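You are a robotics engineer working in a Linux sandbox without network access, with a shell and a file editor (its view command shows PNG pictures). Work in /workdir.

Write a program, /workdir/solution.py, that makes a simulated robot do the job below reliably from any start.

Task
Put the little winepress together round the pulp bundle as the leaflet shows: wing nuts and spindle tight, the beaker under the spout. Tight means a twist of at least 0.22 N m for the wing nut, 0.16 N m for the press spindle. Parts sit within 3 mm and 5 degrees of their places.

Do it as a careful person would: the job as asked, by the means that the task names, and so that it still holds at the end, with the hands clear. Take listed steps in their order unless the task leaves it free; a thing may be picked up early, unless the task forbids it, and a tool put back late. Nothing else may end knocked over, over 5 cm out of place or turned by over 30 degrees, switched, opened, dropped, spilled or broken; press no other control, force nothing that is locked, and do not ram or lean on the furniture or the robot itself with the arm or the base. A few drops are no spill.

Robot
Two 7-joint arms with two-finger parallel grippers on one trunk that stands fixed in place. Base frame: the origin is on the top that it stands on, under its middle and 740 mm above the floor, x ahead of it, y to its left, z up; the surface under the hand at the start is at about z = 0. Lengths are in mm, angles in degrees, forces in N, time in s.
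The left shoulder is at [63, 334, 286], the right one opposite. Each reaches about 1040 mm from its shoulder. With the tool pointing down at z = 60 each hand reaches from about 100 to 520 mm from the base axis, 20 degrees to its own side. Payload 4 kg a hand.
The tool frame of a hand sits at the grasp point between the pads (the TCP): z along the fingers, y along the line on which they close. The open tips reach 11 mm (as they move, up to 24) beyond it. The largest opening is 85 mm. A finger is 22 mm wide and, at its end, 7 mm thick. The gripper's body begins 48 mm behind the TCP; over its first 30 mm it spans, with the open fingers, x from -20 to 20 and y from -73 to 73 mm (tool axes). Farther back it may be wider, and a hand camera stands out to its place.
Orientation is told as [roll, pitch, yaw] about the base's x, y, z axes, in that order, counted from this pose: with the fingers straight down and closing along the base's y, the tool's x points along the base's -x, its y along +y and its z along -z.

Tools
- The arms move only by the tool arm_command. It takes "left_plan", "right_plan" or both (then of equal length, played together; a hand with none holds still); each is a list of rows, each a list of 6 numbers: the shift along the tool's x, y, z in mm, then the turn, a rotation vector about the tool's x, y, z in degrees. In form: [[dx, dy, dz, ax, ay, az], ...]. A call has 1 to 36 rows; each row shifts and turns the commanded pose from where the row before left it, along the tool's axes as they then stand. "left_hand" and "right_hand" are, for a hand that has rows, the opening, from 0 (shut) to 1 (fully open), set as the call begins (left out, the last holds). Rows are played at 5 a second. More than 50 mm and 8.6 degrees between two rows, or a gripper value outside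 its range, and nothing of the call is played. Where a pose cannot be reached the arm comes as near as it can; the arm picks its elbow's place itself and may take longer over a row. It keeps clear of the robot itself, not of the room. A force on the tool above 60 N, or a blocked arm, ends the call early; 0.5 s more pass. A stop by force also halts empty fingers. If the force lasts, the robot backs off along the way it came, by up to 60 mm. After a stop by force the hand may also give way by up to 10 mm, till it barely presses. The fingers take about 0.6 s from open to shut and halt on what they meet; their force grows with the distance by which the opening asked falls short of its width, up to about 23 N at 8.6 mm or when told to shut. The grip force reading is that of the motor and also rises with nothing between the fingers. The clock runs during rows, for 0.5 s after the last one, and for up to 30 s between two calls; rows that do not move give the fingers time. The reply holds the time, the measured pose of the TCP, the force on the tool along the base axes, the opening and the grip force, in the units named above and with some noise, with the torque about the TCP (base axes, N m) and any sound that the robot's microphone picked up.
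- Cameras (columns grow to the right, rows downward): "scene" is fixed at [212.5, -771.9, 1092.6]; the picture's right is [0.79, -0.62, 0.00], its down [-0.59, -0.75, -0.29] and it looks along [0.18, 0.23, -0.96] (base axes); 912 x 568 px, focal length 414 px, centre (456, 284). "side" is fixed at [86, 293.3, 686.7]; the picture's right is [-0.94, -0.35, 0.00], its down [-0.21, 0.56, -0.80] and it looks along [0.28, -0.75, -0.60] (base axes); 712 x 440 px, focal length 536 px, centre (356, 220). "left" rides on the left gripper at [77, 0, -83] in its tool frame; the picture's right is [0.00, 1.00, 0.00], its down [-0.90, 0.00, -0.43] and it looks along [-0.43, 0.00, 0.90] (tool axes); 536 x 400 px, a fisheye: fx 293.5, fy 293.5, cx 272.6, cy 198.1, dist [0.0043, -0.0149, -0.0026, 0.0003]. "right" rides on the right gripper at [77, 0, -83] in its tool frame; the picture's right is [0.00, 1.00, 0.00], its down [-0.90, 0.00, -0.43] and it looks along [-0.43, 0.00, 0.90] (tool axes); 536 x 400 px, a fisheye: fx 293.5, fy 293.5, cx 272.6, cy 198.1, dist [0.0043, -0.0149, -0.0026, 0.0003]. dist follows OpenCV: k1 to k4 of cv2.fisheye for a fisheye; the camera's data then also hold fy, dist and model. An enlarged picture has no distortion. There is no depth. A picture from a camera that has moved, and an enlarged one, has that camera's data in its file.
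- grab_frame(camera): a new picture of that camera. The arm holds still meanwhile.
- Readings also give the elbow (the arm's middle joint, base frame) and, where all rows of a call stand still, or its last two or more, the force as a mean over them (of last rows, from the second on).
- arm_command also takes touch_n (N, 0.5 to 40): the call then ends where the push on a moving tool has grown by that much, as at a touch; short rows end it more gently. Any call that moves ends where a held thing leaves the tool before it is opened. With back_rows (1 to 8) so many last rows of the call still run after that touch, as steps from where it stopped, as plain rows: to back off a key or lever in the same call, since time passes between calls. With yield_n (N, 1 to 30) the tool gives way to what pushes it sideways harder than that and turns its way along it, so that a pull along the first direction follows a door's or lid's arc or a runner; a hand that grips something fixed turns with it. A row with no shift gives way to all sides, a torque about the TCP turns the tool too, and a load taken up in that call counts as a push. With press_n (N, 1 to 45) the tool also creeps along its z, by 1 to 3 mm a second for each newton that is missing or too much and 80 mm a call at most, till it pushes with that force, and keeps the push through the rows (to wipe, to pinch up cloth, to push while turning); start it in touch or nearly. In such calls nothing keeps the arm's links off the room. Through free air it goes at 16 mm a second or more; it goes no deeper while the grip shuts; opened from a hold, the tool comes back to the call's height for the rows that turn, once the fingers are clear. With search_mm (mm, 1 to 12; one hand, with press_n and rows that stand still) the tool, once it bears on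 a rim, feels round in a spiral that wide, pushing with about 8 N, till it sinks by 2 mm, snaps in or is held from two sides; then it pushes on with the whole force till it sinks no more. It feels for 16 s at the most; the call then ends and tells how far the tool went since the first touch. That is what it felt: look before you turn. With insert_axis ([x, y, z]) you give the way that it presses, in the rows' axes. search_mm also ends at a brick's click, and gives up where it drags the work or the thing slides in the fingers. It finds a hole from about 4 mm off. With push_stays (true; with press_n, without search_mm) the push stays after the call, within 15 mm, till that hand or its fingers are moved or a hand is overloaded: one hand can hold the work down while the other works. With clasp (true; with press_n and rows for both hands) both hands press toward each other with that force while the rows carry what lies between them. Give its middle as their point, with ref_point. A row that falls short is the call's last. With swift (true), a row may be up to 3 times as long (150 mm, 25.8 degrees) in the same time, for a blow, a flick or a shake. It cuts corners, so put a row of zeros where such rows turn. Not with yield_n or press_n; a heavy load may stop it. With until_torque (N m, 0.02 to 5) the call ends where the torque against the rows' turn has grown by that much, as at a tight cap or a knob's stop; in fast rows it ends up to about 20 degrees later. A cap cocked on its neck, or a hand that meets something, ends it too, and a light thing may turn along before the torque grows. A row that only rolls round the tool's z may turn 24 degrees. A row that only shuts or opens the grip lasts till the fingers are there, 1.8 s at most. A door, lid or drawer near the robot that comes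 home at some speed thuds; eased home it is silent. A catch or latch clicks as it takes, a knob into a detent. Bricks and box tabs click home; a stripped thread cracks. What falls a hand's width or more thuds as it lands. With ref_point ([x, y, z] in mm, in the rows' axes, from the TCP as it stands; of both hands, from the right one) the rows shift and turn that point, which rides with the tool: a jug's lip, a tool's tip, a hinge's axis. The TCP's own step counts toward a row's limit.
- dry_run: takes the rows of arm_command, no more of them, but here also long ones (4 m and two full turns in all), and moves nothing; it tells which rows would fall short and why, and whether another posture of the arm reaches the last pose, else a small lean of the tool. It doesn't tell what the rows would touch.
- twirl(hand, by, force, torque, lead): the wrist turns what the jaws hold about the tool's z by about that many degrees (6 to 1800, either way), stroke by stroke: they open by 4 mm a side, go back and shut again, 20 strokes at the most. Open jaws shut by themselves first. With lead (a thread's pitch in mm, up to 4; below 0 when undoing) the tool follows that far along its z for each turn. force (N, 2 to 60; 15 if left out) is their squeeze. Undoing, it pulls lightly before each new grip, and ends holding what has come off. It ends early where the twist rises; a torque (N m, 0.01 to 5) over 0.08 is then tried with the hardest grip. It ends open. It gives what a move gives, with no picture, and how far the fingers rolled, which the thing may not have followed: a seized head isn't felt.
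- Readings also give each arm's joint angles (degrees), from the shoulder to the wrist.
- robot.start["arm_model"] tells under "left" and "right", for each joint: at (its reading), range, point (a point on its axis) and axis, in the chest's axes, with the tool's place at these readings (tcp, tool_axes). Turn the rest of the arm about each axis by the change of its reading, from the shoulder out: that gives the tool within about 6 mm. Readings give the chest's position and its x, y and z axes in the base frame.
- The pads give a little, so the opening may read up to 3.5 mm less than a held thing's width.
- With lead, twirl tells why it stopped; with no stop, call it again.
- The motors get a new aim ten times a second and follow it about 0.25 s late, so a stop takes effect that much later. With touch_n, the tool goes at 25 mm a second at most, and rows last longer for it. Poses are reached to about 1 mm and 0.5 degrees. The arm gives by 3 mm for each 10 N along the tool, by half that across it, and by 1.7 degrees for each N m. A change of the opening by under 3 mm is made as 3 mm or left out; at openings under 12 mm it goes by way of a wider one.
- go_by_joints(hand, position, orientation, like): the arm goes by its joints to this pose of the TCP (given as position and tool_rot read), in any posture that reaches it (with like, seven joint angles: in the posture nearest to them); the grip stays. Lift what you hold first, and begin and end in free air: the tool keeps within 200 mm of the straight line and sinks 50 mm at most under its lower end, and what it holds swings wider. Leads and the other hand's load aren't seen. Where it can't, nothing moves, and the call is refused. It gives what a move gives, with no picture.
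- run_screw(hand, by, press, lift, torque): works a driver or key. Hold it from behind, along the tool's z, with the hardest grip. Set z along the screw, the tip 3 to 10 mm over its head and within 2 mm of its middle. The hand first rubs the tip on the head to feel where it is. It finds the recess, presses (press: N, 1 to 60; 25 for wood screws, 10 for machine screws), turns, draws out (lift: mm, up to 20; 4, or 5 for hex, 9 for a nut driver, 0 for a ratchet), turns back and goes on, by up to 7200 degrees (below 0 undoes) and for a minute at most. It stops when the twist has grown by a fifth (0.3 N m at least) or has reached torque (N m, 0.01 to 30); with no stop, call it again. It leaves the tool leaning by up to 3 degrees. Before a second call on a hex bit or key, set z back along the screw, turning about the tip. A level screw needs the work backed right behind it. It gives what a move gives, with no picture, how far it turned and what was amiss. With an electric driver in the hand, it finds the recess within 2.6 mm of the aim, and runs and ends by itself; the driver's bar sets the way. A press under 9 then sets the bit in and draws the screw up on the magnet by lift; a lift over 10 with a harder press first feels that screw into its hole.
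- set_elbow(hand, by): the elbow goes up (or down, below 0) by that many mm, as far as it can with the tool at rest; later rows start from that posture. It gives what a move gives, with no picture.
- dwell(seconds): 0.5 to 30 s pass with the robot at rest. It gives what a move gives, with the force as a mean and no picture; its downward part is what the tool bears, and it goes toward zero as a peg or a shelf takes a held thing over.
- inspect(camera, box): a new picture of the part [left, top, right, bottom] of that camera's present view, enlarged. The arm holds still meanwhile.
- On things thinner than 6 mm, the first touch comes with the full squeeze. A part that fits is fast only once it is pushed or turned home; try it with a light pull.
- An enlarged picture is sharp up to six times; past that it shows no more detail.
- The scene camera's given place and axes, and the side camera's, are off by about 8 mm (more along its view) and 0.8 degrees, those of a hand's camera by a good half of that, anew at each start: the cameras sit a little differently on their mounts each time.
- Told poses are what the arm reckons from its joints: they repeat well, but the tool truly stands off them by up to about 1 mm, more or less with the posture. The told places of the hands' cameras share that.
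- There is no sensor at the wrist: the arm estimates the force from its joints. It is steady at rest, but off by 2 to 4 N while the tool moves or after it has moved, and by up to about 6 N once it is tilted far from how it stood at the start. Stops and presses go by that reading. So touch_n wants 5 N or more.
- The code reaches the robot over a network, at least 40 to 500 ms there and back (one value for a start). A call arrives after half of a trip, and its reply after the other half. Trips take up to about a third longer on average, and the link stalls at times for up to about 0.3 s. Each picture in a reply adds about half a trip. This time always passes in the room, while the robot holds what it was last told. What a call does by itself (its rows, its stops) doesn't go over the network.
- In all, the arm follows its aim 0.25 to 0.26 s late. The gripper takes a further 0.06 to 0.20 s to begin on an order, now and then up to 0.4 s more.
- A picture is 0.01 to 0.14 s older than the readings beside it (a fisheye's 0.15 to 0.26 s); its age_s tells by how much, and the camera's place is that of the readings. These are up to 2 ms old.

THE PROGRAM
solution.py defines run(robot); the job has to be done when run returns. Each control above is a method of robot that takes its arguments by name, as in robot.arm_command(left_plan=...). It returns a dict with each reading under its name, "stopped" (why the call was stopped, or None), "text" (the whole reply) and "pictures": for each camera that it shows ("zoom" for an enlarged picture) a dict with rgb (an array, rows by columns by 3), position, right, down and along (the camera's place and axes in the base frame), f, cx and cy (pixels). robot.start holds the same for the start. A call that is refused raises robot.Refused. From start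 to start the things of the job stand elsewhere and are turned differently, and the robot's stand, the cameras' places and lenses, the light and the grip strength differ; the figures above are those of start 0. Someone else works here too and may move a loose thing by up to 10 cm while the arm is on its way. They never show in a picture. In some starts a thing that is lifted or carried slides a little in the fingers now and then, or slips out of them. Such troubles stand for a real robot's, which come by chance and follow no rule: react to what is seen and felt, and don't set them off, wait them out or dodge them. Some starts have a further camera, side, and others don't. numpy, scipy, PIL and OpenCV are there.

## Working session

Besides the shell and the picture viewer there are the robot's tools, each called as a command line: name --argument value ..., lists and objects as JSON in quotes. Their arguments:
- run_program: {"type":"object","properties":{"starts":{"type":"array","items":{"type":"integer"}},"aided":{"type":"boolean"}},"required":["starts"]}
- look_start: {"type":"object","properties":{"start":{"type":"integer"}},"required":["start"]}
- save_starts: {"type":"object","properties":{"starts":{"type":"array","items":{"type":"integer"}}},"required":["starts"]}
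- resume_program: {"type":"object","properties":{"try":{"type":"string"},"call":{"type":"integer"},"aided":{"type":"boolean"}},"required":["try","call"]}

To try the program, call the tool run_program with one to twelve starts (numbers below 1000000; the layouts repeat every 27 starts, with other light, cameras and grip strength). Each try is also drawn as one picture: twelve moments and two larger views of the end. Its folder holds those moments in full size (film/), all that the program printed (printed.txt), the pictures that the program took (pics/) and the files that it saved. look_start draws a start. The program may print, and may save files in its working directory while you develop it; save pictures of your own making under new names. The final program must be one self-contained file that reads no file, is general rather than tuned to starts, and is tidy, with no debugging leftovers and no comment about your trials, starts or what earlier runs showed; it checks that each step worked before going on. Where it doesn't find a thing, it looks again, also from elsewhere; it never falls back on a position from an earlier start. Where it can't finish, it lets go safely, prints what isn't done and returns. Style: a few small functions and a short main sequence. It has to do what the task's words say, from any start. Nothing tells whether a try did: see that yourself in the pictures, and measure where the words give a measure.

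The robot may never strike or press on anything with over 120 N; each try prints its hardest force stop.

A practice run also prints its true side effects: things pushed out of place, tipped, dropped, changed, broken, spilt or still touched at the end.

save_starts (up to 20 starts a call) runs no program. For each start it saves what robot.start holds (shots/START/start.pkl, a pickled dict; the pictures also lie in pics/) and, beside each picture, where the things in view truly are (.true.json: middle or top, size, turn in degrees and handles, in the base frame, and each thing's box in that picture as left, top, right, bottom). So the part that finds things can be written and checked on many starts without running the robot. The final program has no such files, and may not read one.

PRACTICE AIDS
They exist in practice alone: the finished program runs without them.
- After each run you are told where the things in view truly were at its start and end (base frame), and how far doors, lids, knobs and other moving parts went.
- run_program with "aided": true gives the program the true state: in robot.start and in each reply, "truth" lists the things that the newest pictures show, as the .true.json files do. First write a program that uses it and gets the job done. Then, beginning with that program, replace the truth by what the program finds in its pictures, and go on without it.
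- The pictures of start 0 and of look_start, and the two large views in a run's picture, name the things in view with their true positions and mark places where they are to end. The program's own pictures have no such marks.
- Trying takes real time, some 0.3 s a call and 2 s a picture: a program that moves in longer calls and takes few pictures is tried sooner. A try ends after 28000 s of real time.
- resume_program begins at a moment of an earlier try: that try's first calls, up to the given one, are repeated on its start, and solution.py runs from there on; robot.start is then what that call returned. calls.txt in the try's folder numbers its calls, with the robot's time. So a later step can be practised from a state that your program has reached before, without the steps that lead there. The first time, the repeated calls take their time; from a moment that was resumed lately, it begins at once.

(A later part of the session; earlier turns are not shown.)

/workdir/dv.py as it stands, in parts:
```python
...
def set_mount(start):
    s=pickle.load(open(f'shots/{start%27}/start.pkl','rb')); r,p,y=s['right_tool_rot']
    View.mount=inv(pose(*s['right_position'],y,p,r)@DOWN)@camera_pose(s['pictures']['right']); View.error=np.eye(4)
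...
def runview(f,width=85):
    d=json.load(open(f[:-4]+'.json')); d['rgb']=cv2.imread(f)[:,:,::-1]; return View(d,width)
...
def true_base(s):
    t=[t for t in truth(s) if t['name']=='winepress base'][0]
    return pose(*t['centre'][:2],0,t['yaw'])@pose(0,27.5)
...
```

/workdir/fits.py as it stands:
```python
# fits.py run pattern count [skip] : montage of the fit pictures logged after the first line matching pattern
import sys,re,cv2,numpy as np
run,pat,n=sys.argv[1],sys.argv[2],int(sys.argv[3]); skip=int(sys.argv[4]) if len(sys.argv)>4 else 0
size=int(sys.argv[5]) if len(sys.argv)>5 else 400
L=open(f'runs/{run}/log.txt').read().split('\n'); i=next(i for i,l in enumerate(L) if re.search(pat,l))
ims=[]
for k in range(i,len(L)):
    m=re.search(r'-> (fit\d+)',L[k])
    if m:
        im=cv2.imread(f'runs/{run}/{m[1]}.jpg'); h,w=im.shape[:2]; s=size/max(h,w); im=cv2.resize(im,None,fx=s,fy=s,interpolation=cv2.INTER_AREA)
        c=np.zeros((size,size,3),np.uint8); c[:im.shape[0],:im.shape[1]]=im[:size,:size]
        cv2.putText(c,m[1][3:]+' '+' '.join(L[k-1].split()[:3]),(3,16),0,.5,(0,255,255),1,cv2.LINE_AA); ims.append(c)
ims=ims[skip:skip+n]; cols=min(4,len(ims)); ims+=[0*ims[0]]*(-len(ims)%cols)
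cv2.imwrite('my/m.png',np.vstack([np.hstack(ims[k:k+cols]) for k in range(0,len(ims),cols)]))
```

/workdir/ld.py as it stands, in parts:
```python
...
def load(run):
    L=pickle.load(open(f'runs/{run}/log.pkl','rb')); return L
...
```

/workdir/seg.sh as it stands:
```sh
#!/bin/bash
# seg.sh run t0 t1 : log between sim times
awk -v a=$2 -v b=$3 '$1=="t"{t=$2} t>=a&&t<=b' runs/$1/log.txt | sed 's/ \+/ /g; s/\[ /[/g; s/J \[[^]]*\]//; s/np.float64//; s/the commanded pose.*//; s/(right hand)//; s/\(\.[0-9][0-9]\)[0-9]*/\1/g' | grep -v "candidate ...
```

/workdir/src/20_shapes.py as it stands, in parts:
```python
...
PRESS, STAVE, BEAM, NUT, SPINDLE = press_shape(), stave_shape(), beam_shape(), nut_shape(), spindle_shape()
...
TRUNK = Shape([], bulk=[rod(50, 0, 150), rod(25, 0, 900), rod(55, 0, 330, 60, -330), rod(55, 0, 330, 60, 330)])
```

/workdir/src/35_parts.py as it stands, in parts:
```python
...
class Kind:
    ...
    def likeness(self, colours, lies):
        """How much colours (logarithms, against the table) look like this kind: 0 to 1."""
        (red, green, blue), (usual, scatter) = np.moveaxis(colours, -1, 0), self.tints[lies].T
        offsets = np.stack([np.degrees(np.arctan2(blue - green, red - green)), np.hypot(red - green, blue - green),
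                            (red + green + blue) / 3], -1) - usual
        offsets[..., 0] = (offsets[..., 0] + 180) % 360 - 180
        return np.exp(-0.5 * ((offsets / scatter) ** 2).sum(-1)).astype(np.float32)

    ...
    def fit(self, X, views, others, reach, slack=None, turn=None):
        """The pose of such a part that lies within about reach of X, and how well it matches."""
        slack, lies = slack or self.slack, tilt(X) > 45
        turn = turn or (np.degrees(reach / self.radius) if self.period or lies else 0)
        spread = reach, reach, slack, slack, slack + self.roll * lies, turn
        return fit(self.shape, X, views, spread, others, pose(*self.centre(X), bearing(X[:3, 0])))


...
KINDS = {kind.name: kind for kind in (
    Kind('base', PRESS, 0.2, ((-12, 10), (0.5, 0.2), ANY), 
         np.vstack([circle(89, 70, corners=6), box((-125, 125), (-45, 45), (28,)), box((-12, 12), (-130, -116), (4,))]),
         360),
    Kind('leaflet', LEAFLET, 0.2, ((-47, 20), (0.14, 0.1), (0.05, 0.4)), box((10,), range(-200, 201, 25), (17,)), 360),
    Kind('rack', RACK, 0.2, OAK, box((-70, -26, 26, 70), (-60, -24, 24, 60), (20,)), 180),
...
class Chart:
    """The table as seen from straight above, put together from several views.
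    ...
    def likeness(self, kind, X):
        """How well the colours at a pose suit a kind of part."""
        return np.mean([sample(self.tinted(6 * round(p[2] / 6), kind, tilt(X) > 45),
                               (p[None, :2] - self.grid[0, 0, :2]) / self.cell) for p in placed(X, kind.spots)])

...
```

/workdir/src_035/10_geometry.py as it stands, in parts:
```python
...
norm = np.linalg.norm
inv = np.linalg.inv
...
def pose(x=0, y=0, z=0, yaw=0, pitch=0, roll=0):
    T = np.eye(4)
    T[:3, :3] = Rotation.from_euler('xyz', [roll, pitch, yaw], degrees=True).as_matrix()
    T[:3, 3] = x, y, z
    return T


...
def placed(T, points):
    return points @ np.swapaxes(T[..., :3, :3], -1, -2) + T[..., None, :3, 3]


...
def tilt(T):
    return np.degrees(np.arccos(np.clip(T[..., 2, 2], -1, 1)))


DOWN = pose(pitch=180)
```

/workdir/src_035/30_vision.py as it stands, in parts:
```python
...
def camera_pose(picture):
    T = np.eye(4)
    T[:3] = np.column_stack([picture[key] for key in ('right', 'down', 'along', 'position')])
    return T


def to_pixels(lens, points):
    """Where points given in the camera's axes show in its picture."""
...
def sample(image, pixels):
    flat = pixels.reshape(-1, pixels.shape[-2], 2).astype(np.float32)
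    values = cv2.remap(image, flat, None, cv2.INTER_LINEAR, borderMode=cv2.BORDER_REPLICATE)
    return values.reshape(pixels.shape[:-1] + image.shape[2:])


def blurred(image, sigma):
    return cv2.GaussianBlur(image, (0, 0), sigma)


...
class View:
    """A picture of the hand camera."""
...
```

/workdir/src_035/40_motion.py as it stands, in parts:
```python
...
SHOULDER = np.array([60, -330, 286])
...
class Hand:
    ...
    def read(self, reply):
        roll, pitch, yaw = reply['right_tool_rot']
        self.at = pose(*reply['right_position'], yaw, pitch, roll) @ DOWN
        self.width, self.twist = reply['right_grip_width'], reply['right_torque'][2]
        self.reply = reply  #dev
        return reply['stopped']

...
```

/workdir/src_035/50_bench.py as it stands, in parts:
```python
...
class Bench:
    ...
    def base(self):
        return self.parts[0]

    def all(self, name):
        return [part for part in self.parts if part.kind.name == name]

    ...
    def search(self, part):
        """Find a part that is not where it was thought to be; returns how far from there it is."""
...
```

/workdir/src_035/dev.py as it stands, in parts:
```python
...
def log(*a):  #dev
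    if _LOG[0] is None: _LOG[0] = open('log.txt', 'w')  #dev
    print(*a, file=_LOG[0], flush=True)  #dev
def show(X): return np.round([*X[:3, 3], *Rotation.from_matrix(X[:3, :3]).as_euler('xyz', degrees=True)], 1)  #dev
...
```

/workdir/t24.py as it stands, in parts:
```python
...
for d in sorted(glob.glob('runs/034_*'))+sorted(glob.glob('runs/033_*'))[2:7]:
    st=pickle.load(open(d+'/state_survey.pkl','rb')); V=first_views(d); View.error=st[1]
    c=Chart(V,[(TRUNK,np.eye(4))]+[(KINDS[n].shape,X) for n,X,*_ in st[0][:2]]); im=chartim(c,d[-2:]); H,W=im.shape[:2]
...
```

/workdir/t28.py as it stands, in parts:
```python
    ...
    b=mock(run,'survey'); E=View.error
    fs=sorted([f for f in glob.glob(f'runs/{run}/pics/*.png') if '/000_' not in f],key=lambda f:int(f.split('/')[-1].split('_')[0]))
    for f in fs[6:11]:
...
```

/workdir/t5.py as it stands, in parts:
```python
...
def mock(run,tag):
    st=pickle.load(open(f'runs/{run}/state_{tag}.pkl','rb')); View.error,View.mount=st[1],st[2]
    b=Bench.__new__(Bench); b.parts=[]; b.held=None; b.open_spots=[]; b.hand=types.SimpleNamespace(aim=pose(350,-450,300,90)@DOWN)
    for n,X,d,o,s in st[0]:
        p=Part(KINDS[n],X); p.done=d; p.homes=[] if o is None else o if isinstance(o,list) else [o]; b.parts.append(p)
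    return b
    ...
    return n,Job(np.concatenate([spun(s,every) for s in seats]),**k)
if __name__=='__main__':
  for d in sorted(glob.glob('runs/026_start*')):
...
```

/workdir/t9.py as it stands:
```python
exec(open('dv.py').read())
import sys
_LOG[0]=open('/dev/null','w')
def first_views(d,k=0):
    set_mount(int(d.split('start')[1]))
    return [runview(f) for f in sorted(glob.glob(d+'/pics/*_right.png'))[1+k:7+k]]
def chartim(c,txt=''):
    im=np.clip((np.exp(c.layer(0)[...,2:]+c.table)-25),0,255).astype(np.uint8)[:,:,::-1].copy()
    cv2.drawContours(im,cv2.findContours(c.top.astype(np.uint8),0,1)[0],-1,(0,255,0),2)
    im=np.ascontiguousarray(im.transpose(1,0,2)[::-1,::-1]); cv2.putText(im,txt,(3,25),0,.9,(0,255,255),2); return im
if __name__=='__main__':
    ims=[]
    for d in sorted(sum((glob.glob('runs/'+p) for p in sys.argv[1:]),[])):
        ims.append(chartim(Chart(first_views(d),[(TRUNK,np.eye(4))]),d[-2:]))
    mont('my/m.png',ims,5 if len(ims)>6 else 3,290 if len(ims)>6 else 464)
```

```bash
cd /workdir && cat > t30.py <<'E'
import glob,re,numpy as np
for d in sorted(glob.glob('runs/03[0135]_*')):
    tag='';out={}
    for l in open(d+'/log.txt'):
        if l.startswith('STATE'): tag=l.split()[1]
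        m=re.search(r' J \[([^\]]*)\]',l)
        if m:
            J=[int(x) for x in m[1].split(',')]
            if abs(J[1])>75 or abs(J[2])>75: out.setdefault(tag,[]).append(J)
    n=open(d+'/log.txt').read().count('no way')
    if out or n: print(d[5:],n,{k:max(v,key=lambda J:abs(J[2]))[:3] for k,v in out.items()})
E
python3 t30.py | cut -c1-260; ./seg.sh 035_start104 548 567 | cut -c1-200;  awk '$1=="t"{t=$2} t>=556&&t<=566' runs/035_start104/log.txt | sed 's/ \+/ /g; s/\[ /[/g' | cut -c1-330
```

```text
030_start51 0 {'beam0': [-8, 23, 84], 'nut0': [-73, 76, 28], 'nut1': [-44, 59, -108], 'tightnut0': [-77, 66, -109], 'tightnut1': [-84, 88, -100], 'spindle0': [-61, 66, -115], 'tightspindle0': [-112, 62, -82]}
030_start52 0 {'stave0': [-7, 22, 84]}
030_start53 0 {'': [-12, 37, -96], 'stave4': [-9, 25, -87], 'nut0': [-49, 96, -82], 'nut1': [14, 62, -115], 'tightnut0': [-3, 70, -106], 'tightnut1': [-30, 95, -127], 'spindle0': [1, 65, -111], 'tightspindle0': [-22, 59, -77]}
030_start54 0 {'bundle0': [-86, -35, -121], 'stave0': [-81, -29, -112], 'stave2': [-22, 22, -84], 'stave3': [-12, 25, -88], 'stave4': [-38, 26, -90], 'beam0': [-74, 77, -29], 'nut0': [-55, 78, -51], 'nut1': [-56, 62, -106], 'tightnut0': [-75, 67, -100], 'tight
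030_start55 0 {'stave4': [-13, 18, -76], 'stave6': [-25, 18, -77], 'stave7': [-35, 25, -82], 'follower0': [-12, 44, 113]}
030_start56 0 {'stave3': [-27, 13, -76], 'stave4': [-34, 21, -80], 'stave5': [-14, 20, -80], 'stave6': [-22, 21, -80], 'stave7': [-37, 27, -89], 'stave8': [-90, 31, -76], 'beam0': [-66, 32, -88], 'nut0': [-110, 82, -54], 'nut1': [-56, 67, -113], 'tightnut0': [
030_start57 0 {'stave4': [105, -31, 101], 'stave5': [175, -33, 103], 'beam0': [-74, 76, -62], 'nut1': [-42, 51, -89], 'tightnut1': [146, -53, 140], 'spindle0': [109, -11, 96], 'tightspindle0': [102, -37, 140]}
030_start58 0 {'stave6': [-62, 45, -87], 'stave7': [-16, 33, -91], 'stave8': [-62, 41, -84], 'hoop0': [-77, 37, -87], 'beam0': [-62, 29, -92], 'nut0': [-79, 106, -98], 'nut1': [-49, 66, -116], 'tightnut0': [-80, 68, -109], 'tightnut1': [-70, 88, -99], 'spindle
031_start59 0 {'stave1': [-38, 22, -90], 'stave2': [-30, 27, -91], 'stave3': [-11, 33, -92], 'stave4': [-45, 44, -103], 'nut0': [-68, 24, -80], 'nut1': [-83, 66, -103], 'tightnut0': [-55, 68, -115], 'tightnut1': [-114, 91, -101], 'spindle0': [-83, 53, -99]}
031_start60 0 {'beam0': [-55, 76, -6], 'nut0': [8, 89, 75], 'nut1': [-85, 52, -92], 'tightnut0': [-49, 66, -118], 'tightnut1': [-121, 69, -102], 'spindle0': [-66, 71, -120], 'tightspindle0': [-128, 64, -86]}
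031_start61 0 {'follower0': [-126, -5, -119]}
031_start62 0 {'beam0': [-4, 91, 69], 'nut0': [-49, 86, -27], 'nut1': [-85, 60, -113], 'tightnut0': [-39, 55, -121], 'tightnut1': [-155, 65, -127], 'tightspindle0': [67, -17, 116]}
031_start63 0 {'nut0': [-71, 76, -37], 'nut1': [-40, 56, -105], 'tightnut0': [-78, 66, -113], 'tightnut1': [-125, -27, -145], 'spindle0': [-162, -9, -145], 'tightspindle0': [-127, -4, -111]}
031_start64 0 {'nut0': [-69, 76, -29], 'nut1': [-55, 61, -116], 'tightnut0': [-88, 66, -110], 'tightnut1': [-93, 91, -97], 'spindle0': [-78, 61, -114], 'tightspindle0': [-107, 61, -78]}
031_start66 0 {'nut1': [-52, 67, -119], 'tightnut0': [-85, 66, -108], 'tightnut1': [-107, 102, -103], 'spindle0': [-73, 65, -115]}
033_start67 0 {'bundle0': [6, 21, -76], 'stave0': [-10, 32, -92], 'stave1': [1, 31, -92], 'stave2': [-11, 38, -100], 'stave3': [-28, 41, -104], 'stave4': [0, 37, -100], 'stave5': [-18, 48, -106], 'stave6': [-55, 47, -102], 'stave7': [-16, 40, -99], 'stave8': [
033_start69 0 {'bundle0': [-89, -34, -115], 'stave0': [-89, -28, -118], 'stave1': [-33, 21, -86], 'stave2': [-35, 24, -91], 'stave3': [-15, 33, -94], 'stave4': [-46, 38, -100], 'nut1': [-81, 58, -89], 'tightnut0': [-58, 67, -112], 'tightnut1': [-71, 95, -106],
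033_start70 0 {'nut1': [-23, 58, -104], 'tightnut0': [-62, 67, -115], 'tightnut1': [-69, 77, -67], 'spindle0': [-46, 57, -108], 'tightspindle0': [23, 25, -76]}
033_start71 2 {'beam0': [12, 78, 60], 'nut0': [-7, 79, 57], 'nut1': [-87, 54, -96], 'tightnut0': [-48, 66, -116], 'spindle0': [-72, 60, -110]}
033_start72 0 {'beam0': [-69, 83, -26], 'nut0': [-68, 76, -21], 'nut1': [-86, 65, -101], 'tightnut0': [-58, 66, -110], 'tightnut1': [-108, 62, -78], 'spindle0': [-78, 57, -100], 'tightspindle0': [64, -42, 150]}
033_start73 0 {'stave0': [21, 57, -114]}
033_start86 0 {'beam0': [-46, 78, -44], 'nut0': [-113, 88, -53], 'nut1': [-85, 55, -90], 'tightnut0': [-54, 68, -115], 'tightnut1': [-112, 92, -102], 'spindle0': [-73, 66, -112], 'tightspindle0': [-114, 58, -84]}
033_start88 0 {'beam0': [-10, 76, 34], 'nut1': [-58, 60, -112], 'tightnut0': [-83, 66, -105], 'tightnut1': [-124, 56, -88], 'spindle0': [-67, 75, -123], 'tightspindle0': [-122, 50, -80]}
033_start89 0 {'stave5': [72, -14, 101], 'stave8': [68, -12, 95], 'hoop0': [69, -50, 132], 'follower0': [74, 26, 119], 'beam0': [-3, 94, 82], 'nut0': [128, 32, 98], 'nut1': [93, -7, 124], 'tightnut1': [14, -108, 72], 'spindle0': [72, 23, 83]}
033_start92 0 {'beam0': [-65, 79, -38], 'nut1': [-53, 58, -116], 'tightnut0': [-90, 67, -113], 'tightnut1': [-111, 92, -104], 'spindle0': [-76, 61, -117]}
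033_start93 0 {'beam0': [-1, 76, 54], 'nut1': [-89, 52, -92], 'tightnut0': [-53, 66, -118], 'tightnut1': [-130, 59, -94], 'spindle0': [-73, 65, -115], 'tightspindle0': [-126, 52, -79]}
035_start100 0 {'bundle0': [-87, -36, -120], 'stave0': [-16, 31, -83], 'stave1': [-4, 38, -90], 'stave2': [-97, -28, -120], 'stave3': [-36, 22, -83], 'stave4': [-7, 31, -88], 'stave5': [-38, 32, -95], 'stave6': [-20, 35, -94], 'beam0': [-2, 78, 52], 'nut0': [-
035_start101 1 {'stave0': [-64, -38, -117], 'beam0': [-84, 91, -80], 'nut0': [-104, 78, -37], 'nut1': [-63, 61, -109], 'tightnut0': [-80, 67, -102], 'tightnut1': [-96, 92, -127], 'spindle0': [-74, 65, -109], 'tightspindle0': [-110, 58, -80]}
035_start102 0 {'follower0': [30, 22, 79], 'beam0': [-23, 93, 87], 'nut1': [-87, 52, -88], 'tightnut0': [-57, 67, -118], 'tightnut1': [-44, 76, -45], 'spindle0': [-79, 57, -105]}
035_start104 5 {'stave7': [109, 24, 99], 'stave8': [154, -57, 118], 'hoop0': [78, -69, 117], 'follower0': [111, -67, 138], 'beam0': [138, -45, 175], 'nut0': [123, -51, 158], 'nut1': [92, -33, 114], 'tightnut0': [108, -20, 100], 'tightnut1': [116, -74, 133]}
035_start107 0 {'': [-9, 39, -96], 'stave2': [-1, 24, -79], 'stave5': [-25, 40, -88], 'follower0': [1, 54, -112]}
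035_start94 0 {'bundle0': [7, 22, -76], 'stave0': [-1, 39, -90], 'stave1': [1, 26, -87], 'stave2': [-13, 33, -96], 'stave3': [-21, 38, -96], 'stave4': [9, 21, -77], 'stave5': [-26, 20, -85], 'stave6': [-55, 44, -98], 'stave7': [-16, 37, -95], 'stave8': [-19, 4
035_start95 0 {'beam0': [76, 79, -4], 'nut0': [-2, 3, -78], 'tightnut0': [-12, 54, -98], 'tightnut1': [-43, 78, -115], 'spindle0': [-6, 56, -115], 'tightspindle0': [-112, 58, -86]}
035_start96 0 {'stave0': [-58, -29, -92]}
035_start97 0 {'beam0': [81, 81, 44], 'nut0': [98, 77, 72], 'nut1': [-68, 55, -104], 'tightnut0': [-20, 67, -112], 'spindle0': [-45, 60, -111]}
035_start98 0 {'stave1': [132, -31, 136]}

 t 549.6 19 {'right_hand': 1.0} [390.1 -701.5 76.5 0. -30.2 175.8] err [0.1 0.5 0.4 0. -0.2 0. ] F [2.4, -3.2, -1.0] Tz -0.11 w 85.0  
locate nut 0.52 [400.3 -700.5 8.9 90.3 0.4 -94.5] moved [-1.3 1.7 2.1 -0.6 -0.3 1.5] fit116
 t 551.5 3 [388.3 -698.7 78.8 0.1 -29.9 175.4] err [0. -0.3 0.3 -0. -0.1 0.1] F [1.3, -0.1, 0.0] Tz 0.1 w 85.0  
locate nut 0.53 [400.5 -700.1 8.9 90.2 0.2 -94.4] moved [-0.4 0. -0.2 -0.1 0.1 0.1] fit117
 t 553.2 3 [388.6 -699.6 78.8 0.1 -29.9 175.4] err [0.1 0.1 0.2 -0. -0. 0.3] F [-0.1, -1.5, -0.3] Tz 0.02 w 85.0  
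 t 554.6 1 {'right_hand': 0.69} [388.6 -699.7 79. 0.1 -29.9 175.4] err [0. 0.2 0. -0. -0. 0.3] F [-0.1, -1.6, -0.4] Tz 0.01 w 59.3  
 t 557.7 8 {'touch_n': 10} [388.4 -699.6 23.8 0.1 -29.9 175.4] err [-0. 0.1 0.3 -0. -0. 0.3] F [2.6, 0.9, 1.5] Tz 0.2 w 59.3  
 t 559.3 1 {'right_hand': 0.0} [388.6 -699.6 24.2 0.1 -29.9 175.4] err [-0.1 0. -0.2 -0. -0. 0.3] F [2.5, 0.8, 1.6] Tz 0.18 w 46.0  
 t 561.7 8 [388. -699.9 74.4 0.1 -29.8 175.4] err [-0.7 0.4 -0.1 -0. 0.1 0.3] F [1.8, -1.4, 0.0] Tz -0.12 w 46.0  
hold nut 0.47 moved [0.3 0.8 0.2 0.9 -0.1 0.1] fit118
 dry run: right hand would fall short: row 26, 27, 28 (row 26: joint 1 at its end (1 is at the shoulder); short by 45.0 mm and 0.0 degrees; another posture of the arm reaches the last pose)
 t 565.4 7 [387.4 -698.7 335.4 0.2 -29.8 175.4] err [21.1 -0.6 39.3 -0.1 0.1 0.3] F [1.6, -0.1, -0.2] Tz 0.11 w 46.0  right hand out of reach, approached as far as the arm can: row 7 (row 7: joint 3, 
TROUBLE it found no way there; nothing moved

 t 557.7 8 {'touch_n': 10} [388.4 -699.6 23.8 0.1 -29.9 175.4] err [-0. 0.1 0.3 -0. -0. 0.3] F [2.6, 0.9, 1.5] Tz 0.2 w 59.3 J [118, -72, 128, 69, 58, 95, 3] 
 t 559.3 1 {'right_hand': 0.0} [388.6 -699.6 24.2 0.1 -29.9 175.4] err [-0.1 0. -0.2 -0. -0. 0.3] F [2.5, 0.8, 1.6] Tz 0.18 w 46.0 J [118, -72, 128, 69, 58, 95, 3] 
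 t 561.7 8 [388. -699.9 74.4 0.1 -29.8 175.4] err [-0.7 0.4 -0.1 -0. 0.1 0.3] F [1.8, -1.4, 0.0] Tz -0.12 w 46.0 J [117, -68, 126, 68, 56, 99, 4] 
hold nut 0.47 moved [0.3 0.8 0.2 0.9 -0.1 0.1]
 -> fit118
 travel [419.9 -176. 52.1 1.2 -29.9 -60.2] cost 28 28 top 230.0
 dry run: right hand would fall short: row 26, 27, 28 (row 26: joint 1 at its end (1 is at the shoulder); short by 45.0 mm and 0.0 degrees; another posture of the arm reaches the last pose)
 t 565.4 7 [387.4 -698.7 335.4 0.2 -29.8 175.4] err [21.1 -0.6 39.3 -0.1 0.1 0.3] F [1.6, -0.1, -0.2] Tz 0.11 w 46.0 J [138, -45, 175, 41, 22, 118, 40] right hand out of reach, approached as far as the arm can: row 7 (row 7: joint 3, 6 at its end (1 is at the shoulder); short by 45.0 mm and 0.0 degrees)
TROUBLE it found no way there; nothing moved
 travel [388.5 -698.5 59.5 0.9 -29.8 175.5] cost 9 9 top 335.0
```

```bash
cd /workdir && cat > t31.py <<'E'
exec(open('t5.py').read().split("if __name__")[0])
import re
def nums(s): return [float(x) for x in re.findall(r'-?\d+\.?\d*',s)]
rows=[]
for d in sorted(glob.glob('runs/03[0135]_*')):
    try: b=mock(d[5:],'survey')
    except Exception: continue
    tall=np.vstack([placed(b.base.X,np.array([[x,0,z] for x in (-125,0,125) for z in (150,215)])),b.all('leaflet')[0].skin,b.all('rack')[0].X[:3,3]+(0,0,100)])
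    tag='';best=(999,);low=(999,)
    for l in open(d+'/log.txt'):
        if l.startswith('STATE'): tag=l.split()[1]
        m=re.search(r' J \[([^\]]*)\]',l)
        if m:
            J=[int(x) for x in m[1].split(',')]; v=nums(re.search(r'\[([^\]]*)\] err',l)[1]); T=pose(v[0],v[1],v[2],v[5],v[4],v[3])@DOWN
            a,c=np.radians(J[:2]); E=SHOULDER+421*np.array([np.sin(c)*np.cos(a),np.sin(c)*np.sin(a),np.cos(c)]); W=T[:3,3]-310*T[:3,2]
            seg=np.vstack([np.linspace(SHOULDER,E,20),np.linspace(E,W,15)])
            best=min(best,(round(norm(seg[:,None]-tall,axis=2).min()),tag,J[:3])); low=min(low,(round(E[2]),tag))
    rows.append((best,low,d[5:]))
for r in sorted(rows)[:8]: print(r)
print(sorted(r[1] for r in rows)[:12])
E
python3 t31.py; grep -o "right_elbow.*" runs/035_start104/calls.txt | head -2; head -c 600 runs/035_start104/calls.txt
```

```text
((38, 'beam0', [12, 81, 60]), (337, 'nut0'), '033_start71')
((44, 'beam0', [-25, 95, 86]), (249, 'beam0'), '035_start102')
((51, 'beam0', [-4, 96, 81]), (156, 'tightnut1'), '033_start89')
((56, 'nut0', [8, 92, 74]), (271, 'nut0'), '031_start60')
((62, 'beam0', [-6, 93, 68]), (206, 'tightnut1'), '031_start62')
((75, 'nut0', [1, 57, 12]), (388, 'nut0'), '031_start63')
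((76, 'tightnut1', [-9, 75, 23]), (242, 'tightnut1'), '031_start59')
((80, 'beam0', [7, 73, 48]), (242, 'tightnut1'), '031_start64')
[(149, 'nut0'), (156, 'tightnut1'), (170, 'tightnut1'), (198, 'tightnut1'), (206, 'tightnut1'), (213, 'nut0'), (220, 'tightnut1'), (242, 'tightnut1'), (242, 'tightnut1'), (242, 'tightnut1'), (249, 'beam0'), (264, 'beam0')]
1 5.1 s arm_command
2 8.2 s go_by_joints
3 8.6 s dry_run
4 10.5 s arm_command
5 10.8 s grab_frame
6 11.2 s dry_run
7 13.3 s arm_command
8 13.5 s grab_frame
9 14.0 s dry_run
10 15.9 s arm_command
11 16.1 s grab_frame
12 16.6 s dry_run
13 18.7 s arm_command
14 18.9 s grab_frame
15 19.4 s dry_run
16 21.5 s arm_command
17 21.7 s grab_frame
18 22.2 s dry_run
19 24.3 s arm_command
20 24.6 s grab_frame
21 33.7 s dry_run
22 38.5 s arm_command
23 38.7 s inspect
24 39.2 s dry_run
25 41.9 s arm_command
26 42.1 s inspect
27 42.6 s dry_run
28 45.3 s arm_command
29 45.5 s inspect
30 46.0 s dry_run
31 48.7 s
```

```bash
cd /workdir && f(){ awk -v a="STATE $2" -v b="STATE $3" '$0~a{f=1} $0~b{f=0} f' runs/$1/log.txt | grep "^   t\|^grip" | sed 's/ \+/ /g; s/\[ /[/g; s/err.*J/J/; s/{[^}]*}//' | cut -c1-110 | awk '{k=$0; sub(/.*J /,"",k); split(k,a,","); if ($1=="grip" || (a[3]-p)^2>25) print; p=a[3]}'; }; f 035_start102 follower0 nut1 | head -50; echo; f 035_start102 nut1 tightnut1 | head -20
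```

```text
grip beam direct 0.38 [452.3 -834.6 24.9 0. -0. 97.6] 34
 t 457.2 18  [452.6 -834.8 79. -0.1 -0. 97.6] J [-32, 64, 54, 58, -49, 77, -5] 
 t 473.2 20 [369.9 -496.3 243.2 0. -0.7 93.2] J [30, 22, 79, 109, -24, 69, -29] 
grip nut stop 3.98 [166.8 -641.2 24.6 0. -35. -168.1] 46
 t 492.4 20  [166.8 -640.5 78.8 0. -35.1 -168.2] J [-15, 45, 43, 118, 4, 43, 61] 
 t 510.2 30 [465.2 -826. 45.7 -0.1 54.5 29.2] J [-23, 93, 87, 16, -36, 105, -106] 
grip nut direct 0.35 [452.6 -832.9 26.7 0. -0. 120. ] 18.8
 t 522.0 17  [456.4 -831.2 81.7 0.1 0.4 120.3] J [-32, 63, 53, 59, -47, 76, 16] 
 t 527.4 0 joints [415.5 -785.9 400.2 -0.1 -0. 119.9] J [-52, 43, 0, 26, 0, 111, -8] 
grip nut stop 2.88 [509.6 -524. 23.8 0. -35. 177.3] 46
 t 556.7 15  [509.6 -524. 79. 0. -34.9 177.4] J [-22, 64, -10, 53, 16, 98, 9] 
 t 572.6 20 [459.7 -820.1 45.6 -0.3 54.7 58.7] J [-8, 72, 42, 73, 20, 49, -110] 
grip nut direct 0.36 [452.6 -832.9 26.7 -0. -0. 150. ] 18.8
 t 583.6 15  [452.2 -833.3 81.1 0. -0. 150.3] J [-58, 57, -13, 57, 12, 67, 16] 
 t 599.1 19 [363.3 -371.4 249. -0.3 -0.9 167.3] J [-33, 6, -27, 113, 2, 63, -8] 

 t 610.1 9  [377.7 -621.7 272.6 0. 0.1 136.4] J [-50, 19, -10, 90, 4, 71, -4] 
 t 618.1 8  [376.9 -620.5 216.2 0. -0.1 47.2] J [-36, 21, 9, 98, -4, 61, -86] 
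 t 622.5 14  [375. -620.3 216.5 0. 0. -132.7] J [-82, 35, -63, 96, 33, 70, 59] 
 t 628.0 16  [375. -622.4 215.9 -0.1 -0. 47.3] J [-55, 23, -17, 97, 7, 61, -97] 
 t 633.2 14  [375.9 -621.4 216.8 -0.1 0.1 -132.4] J [-83, 36, -64, 96, 34, 70, 58] 
 t 638.1 16  [374.9 -622.1 216.2 -0.1 -0. 46.9] J [-57, 23, -19, 97, 8, 62, -98] 
 t 642.5 14  [375.9 -622. 217.2 0. 0.2 -132.6] J [-84, 38, -67, 96, 36, 72, 56] 
 t 647.2 15  [375.2 -622. 216.3 0. -0.1 47.2] J [-58, 23, -21, 97, 9, 62, -99] 
 t 651.6 14  [375.4 -621.6 216.7 0. 0. -132.5] J [-85, 41, -73, 96, 41, 74, 52] 
 t 656.5 15  [375.4 -621.8 215.9 -0.1 -0.1 47.2] J [-62, 24, -26, 97, 12, 62, -101] 
 t 660.8 14  [375.3 -621.8 217.3 -0.2 -0. -132.4] J [-86, 42, -75, 96, 42, 76, 51] 
 t 665.8 15  [375.4 -622.2 216.6 0. 0.1 47.1] J [-62, 24, -28, 96, 13, 62, -102] 
 t 670.2 14  [376. -621.3 217. -0.1 0.1 -132.6] J [-86, 44, -77, 96, 44, 77, 50] 
 t 675.4 15  [375.3 -622.3 216.2 0. -0.2 46.8] J [-64, 25, -30, 96, 13, 62, -103] 
 t 679.7 14  [375.3 -621.5 216.7 0. -0. -132.6] J [-86, 45, -78, 96, 45, 78, 48] 
 t 684.7 15  [375.3 -621.9 216.6 -0. -0.1 47.1] J [-65, 25, -32, 96, 14, 63, -104] 
 t 689.0 14  [375.8 -622. 216.9 0.1 0.2 -132.6] J [-87, 46, -80, 96, 46, 78, 47] 
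 t 693.9 15  [375.3 -622.2 216.2 0.1 0.1 46.9] J [-66, 26, -34, 96, 16, 63, -105] 
 t 698.2 14  [375.5 -621.6 216.7 0.2 0.1 -132.5] J [-87, 47, -82, 96, 48, 80, 46] 
 t 703.3 15  [375.5 -621.9 216. -0.1 -0.1 47.3] J [-68, 26, -36, 96, 16, 63, -105] 
```

```bash
cd /workdir && python3 fits.py 035_start99 "hold bundle 0.2 " 8 0 380; ./seg.sh 035_start99 88 112 170
```

```text
 t 90.1 6 [410.9 -520.5 201. 11.5 -31.1 141.9] err [0.3 0. -0.4 -0.1 0.2 -0. ] F [1.4, -0.6, -2.1] Tz -0.08 w 19.8  
 t 93.4 7 {'touch_n': 8} [410.1 -520.3 150.5 11.4 -31.4 141.9] err [-2.7 1.1 -3.8 -0. -0.1 -0.1] F [0.1, 0.1, -0.7] Tz 0.14 w 19.8  stopped in row 7 : the force on the to
put short by [0.2 0.7 0.7 0. -0.2 -0. ] -0.6
 t 94.4 1 {'right_hand': 0.38} [410.2 -520.3 150.6 11.4 -31.4 141.9] err [-0.2 0.3 0.1 -0. -0.1 -0.1] F [-0.1, -0.4, 1.8] Tz 0.09 w 33.3  
 t 96.0 5 [410.6 -520.3 205.4 11.3 -31.3 142. ] err [0.2 0. 0.1 0. 0. -0.2] F [-0.5, 0.4, -1.0] Tz 0.03 w 33.3  
 t 97.3 1 {'right_hand': 1.0} [410.5 -520.3 205.6 11.4 -31.4 141.9] err [-0. 0.1 -0.1 -0. -0.1 -0.1] F [-0.4, 0.4, -1.1] Tz 0.01 w 85.1  
locate bundle 0.24 [418.4 -527.5 79.5 0.6 2.8 -72.8] moved [6. 8.2 -0. 0.7 2.5 0. ] fit012
press 0.49 moved [0.2 0.6 -0.3 0. 0. 0.2] fit013
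offset bundle [9.6 -3.9 0. ] 0.2 2.9
NUDGE [0. 0.]
 t 99.2 4 [423.1 -532.2 199.9 -0.1 -29.9 151.9] err [-0.3 -0. 0.1 0.2 0. 0.2] F [1.0, -1.6, -0.2] Tz -0.1 w 85.1  
 t 100.4 1 {'right_hand': 0.39} [423.2 -532.2 199.9 0. -29.9 151.9] err [-0.2 -0.1 0.1 0.1 0. 0.2] F [1.1, -1.8, -0.2] Tz -0.1 w 33.3  
 t 103.5 8 {'touch_n': 10} [423. -532.2 144.6 0. -29.9 151.9] err [-0.2 0. 0.4 0.1 0. 0.2] F [-0.5, -0.5, 0.9] Tz 0.18 w 33.3  
 t 104.5 1 {'right_hand': 0.0} [423.1 -532.2 144.8 0. -29.9 151.9] err [-0.2 -0. 0.2 0.1 0. 0.2] F [-0.6, -0.4, 1.0] Tz 0.18 w 0.0  
 t 105.7 1 {'right_hand': 0.39} [423.1 -532.2 144.7 0. -29.9 151.9] err [-0.2 -0. 0.3 0.1 0. 0.2] F [-0.5, -0.3, 1.1] Tz 0.19 w 33.9  
 t 107.3 5 [423.1 -532.3 199.3 0. -29.9 151.9] err [0. 0.1 0.6 0.1 0. 0.2] F [0.9, -0.5, -0.5] Tz 0.12 w 33.9  
 t 108.6 1 {'right_hand': 1.0} [423.3 -532.7 200. 0. -29.9 151.9] err [0. 0.3 -0.2 0.1 0. 0.2] F [0.8, -0.8, -0.2] Tz 0.07 w 85.1  
locate bundle 0.28 [419.9 -528.4 79.3 2.2 -0.1 -72.7] moved [1.3 1.1 -0.2 1.5 -2.9 0.1] fit014
press 0.52 moved [0.2 -0.4 -0.1 0. 0. 0.1] fit015
offset bundle [10.3 -4.2 0. ] 0.0 2.2
NUDGE [-2.1 2.1]
 t 110.2 3 [423.3 -531. 199.2 0. -29.9 152.4] err [0.3 -0.2 0.1 0.1 0.1 0.1] F [0.7, -0.6, 0.5] Tz 0.18 w 85.1  
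 t 111.5 1 {'right_hand': 0.39} [423.1 -531. 198.7 0. -29.9 152.4] err [0.4 -0.1 0.6 0.1 0.1 0.1] F [0.7, -0.5, 0.8] Tz 0.19 w 33.6  
```

View /workdir/my/m.png

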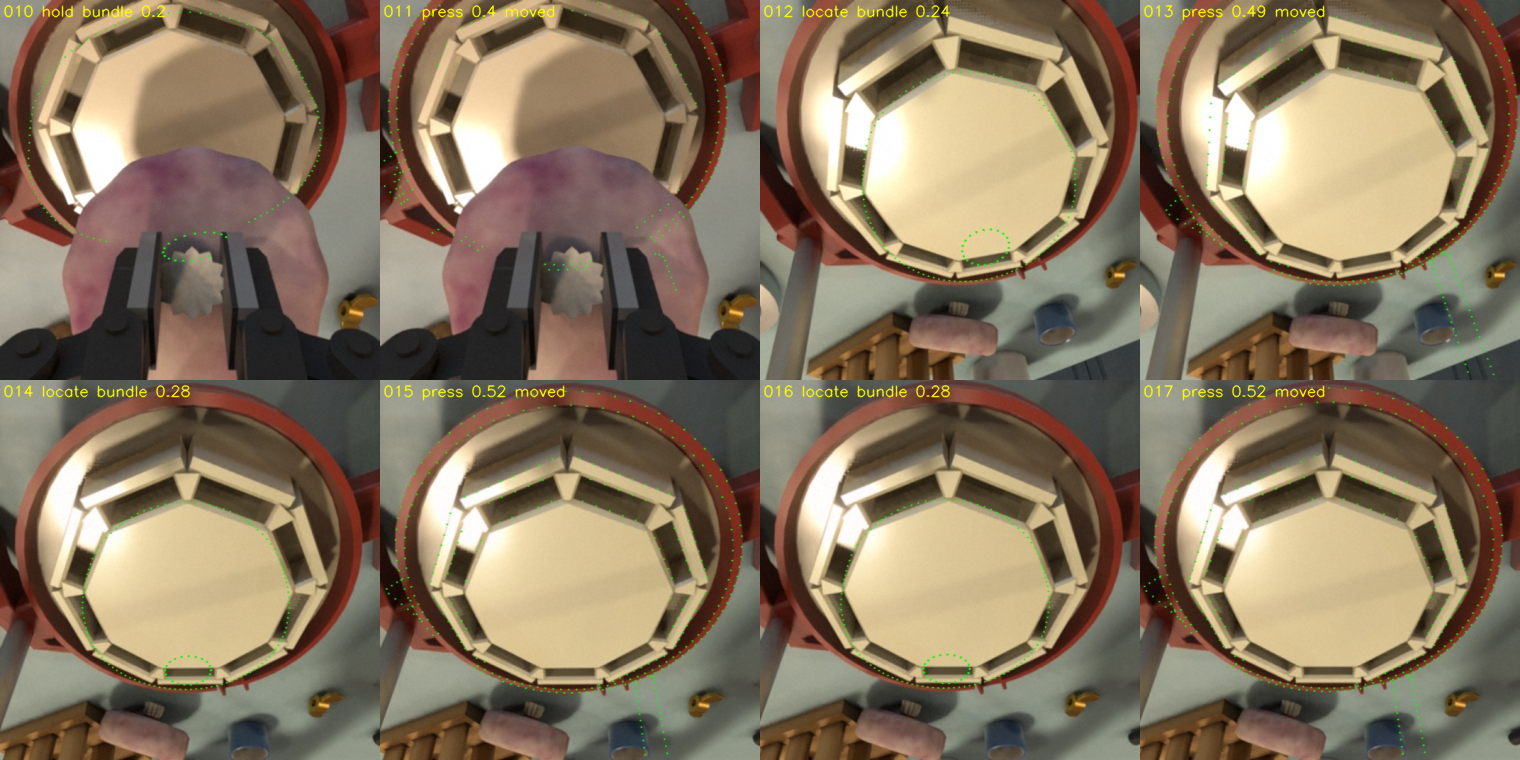

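```bash
cd /workdir && cat > t32.py <<'E'
exec(open('t5.py').read().split("if __name__")[0])
exec(open('t9.py').read().split("if __name__")[0])
import re
from multiprocessing import Pool
def nums(s): return [float(x) for x in re.findall(r'-?\d+\.?\d*',s)]
def job(d):
    run=d[5:]; out=[]
    if not os.path.exists(d+'/state_survey.pkl'): return out
    table=Chart(first_views(d),[(TRUNK,np.eye(4))]).table; b=mock(run,'survey')
    calls=[float(l.split()[1]) for l in open(d+'/calls.txt') if 'inspect' in l or 'grab_frame' in l]
    files=sorted([f for f in glob.glob(d+'/pics/*.png') if '/000_' not in f],key=lambda f:int(f.split('/')[-1].split('_')[0]))
    for l in open(d+'/log.txt'):
        w=l.split()
        if w[0]=='t': t=float(w[1])
        if w[0]=='locate' and float(w[2])>KINDS[w[1]].match:
            k=KINDS[w[1]]; v=nums(l.split('[')[1]); X=pose(v[0],v[1],v[2],v[5],v[4],v[3])
            f=files[next(i for i,c in enumerate(calls) if c>=t)]
            j=json.load(open(f[:-4]+'.json')); im=np.log(cv2.imread(f)[:,:,::-1].astype(np.float32)+25)
            uv=to_pixels(j,placed(inv(camera_pose(j)@View.error)@X,k.spots))
            c=sample(blurred(im,2),uv)-table
            out.append((w[1],float(k.likeness(c,tilt(X)>45).mean()),run,t,X[2,3]>50))
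    return out
if __name__=='__main__':
    R=sum(Pool(2).map(job,sorted(glob.glob('runs/03[135]_*'))),[])
    for n in KINDS:
        r=sorted(x[1:] for x in R if x[0]==n)
        if r: print(n,len(r),np.percentile([x[0] for x in r],[1,5,25,50]).round(3).tolist(),[(round(x[0],3),x[1][2:].replace('_start',':'),int(x[2])) for x in r if x[1]!='035_start99'][:5])
    print([round(x[1],3) for x in R if x[2]=='035_start99'])
E
time OMP_NUM_THREADS=1 python3 t32.py
```

```text
beam 108 [0.528, 0.654, 0.775, 0.832] [(0.525, '5:107', 683), (0.527, '5:107', 682), (0.537, '1:61', 853), (0.573, '1:61', 855), (0.643, '5:107', 748)]
hoop 117 [0.301, 0.343, 0.441, 0.582] [(0.264, '1:63', 625), (0.299, '5:95', 361), (0.312, '3:69', 594), (0.324, '3:69', 555), (0.332, '5:95', 362)]
follower 95 [0.069, 0.087, 0.508, 0.595] [(0.058, '3:69', 651), (0.069, '3:88', 531), (0.077, '3:69', 654), (0.082, '3:88', 529), (0.084, '3:93', 530)]
bundle 154 [0.004, 0.033, 0.66, 0.777] [(0.414, '3:93', 109), (0.415, '3:93', 110), (0.496, '5:96', 204), (0.516, '3:88', 113), (0.518, '5:98', 113)]
stave 731 [0.4, 0.625, 0.881, 0.942] [(0.285, '3:69', 502), (0.332, '5:102', 165), (0.339, '5:102', 166), (0.371, '5:101', 184), (0.38, '5:101', 182)]
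beaker 77 [0.008, 0.035, 0.059, 0.078] [(0.007, '3:70', 1406), (0.008, '3:72', 1691), (0.012, '3:72', 1690), (0.032, '3:69', 1427), (0.035, '3:69', 1429)]
spindle 148 [0.077, 0.141, 0.571, 0.787] [(0.033, '5:94', 1224), (0.075, '3:92', 1006), (0.08, '1:60', 1303), (0.102, '3:89', 1207), (0.108, '3:67', 1032)]
nut 380 [0.01, 0.348, 0.532, 0.641] [(0.005, '3:93', 649), (0.008, '1:66', 603), (0.009, '1:66', 605), (0.009, '3:89', 850), (0.011, '3:93', 651)]
[0.846, 0.843, 0.004, 0.004, 0.004, 0.005, 0.033, 0.034, 0.03, 0.033, 0.032, 0.034, 0.034, 0.035, 0.032, 0.031, 0.035, 0.038, 0.041, 0.039, 0.042, 0.04, 0.04, 0.041]
real	0m27.874s
user	0m49.087s
sys	0m2.360s
```

```bash
cd /workdir && cat > t33.py <<'E'
exec(open('t9.py').read().split("if __name__")[0])
from multiprocessing import Pool
def job(d):
    s=int(d.split('start')[1]); L=open(d+'/log.txt').read(); n=L.split('calibrated')[0].count('calibration fit')
    import re
    v=[float(x) for x in re.search(r'found base \[([^\]]*)\]',L)[1].split()]; X=pose(v[0],v[1],0,show(true_base(s))[5])
    set_mount(s)
    fs=sorted([f for f in glob.glob(d+'/pics/*.png') if '/000_' not in f],key=lambda f:int(f.split('/')[-1].split('_')[0]))[6:6+n]
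    V=[runview(f) for f in fs]
    return [sorted(fit(PRESS,X@pose(yaw=y),[v],(6,6,5,.7,.7,2))[1] for v in V)[::-1][2:] [0] for y in (0,80,180,160)],d[5:]
if __name__=='__main__':
    R=Pool(2).map(job,sorted(glob.glob('runs/03[35]_*')))
    a=np.array([r[0] for r in R]); print(len(R),a.min(0).round(2).tolist(),np.median(a,0).round(2).tolist(),a.max(0).round(2).tolist()); print(sorted(R)[:3])
E
time OMP_NUM_THREADS=1 python3 t33.py
```

```text
24 [0.5, 0.34, 0.35, 0.32] [0.57, 0.38, 0.37, 0.37] [0.62, 0.44, 0.41, 0.42]
[([0.4982131970220121, 0.34160913276074495, 0.34811149237233185, 0.3216460990100499], '033_start88'), ([0.5190220346431074, 0.3492572366292509, 0.36037888159898623, 0.3338203362983977], '035_start96'), ([0.5262651351178214, 0.35719804085097767, 0.3603915603971003, 0.3242563529281252], '033_start92')]
real	0m31.911s
user	0m56.399s
sys	0m4.714s
```

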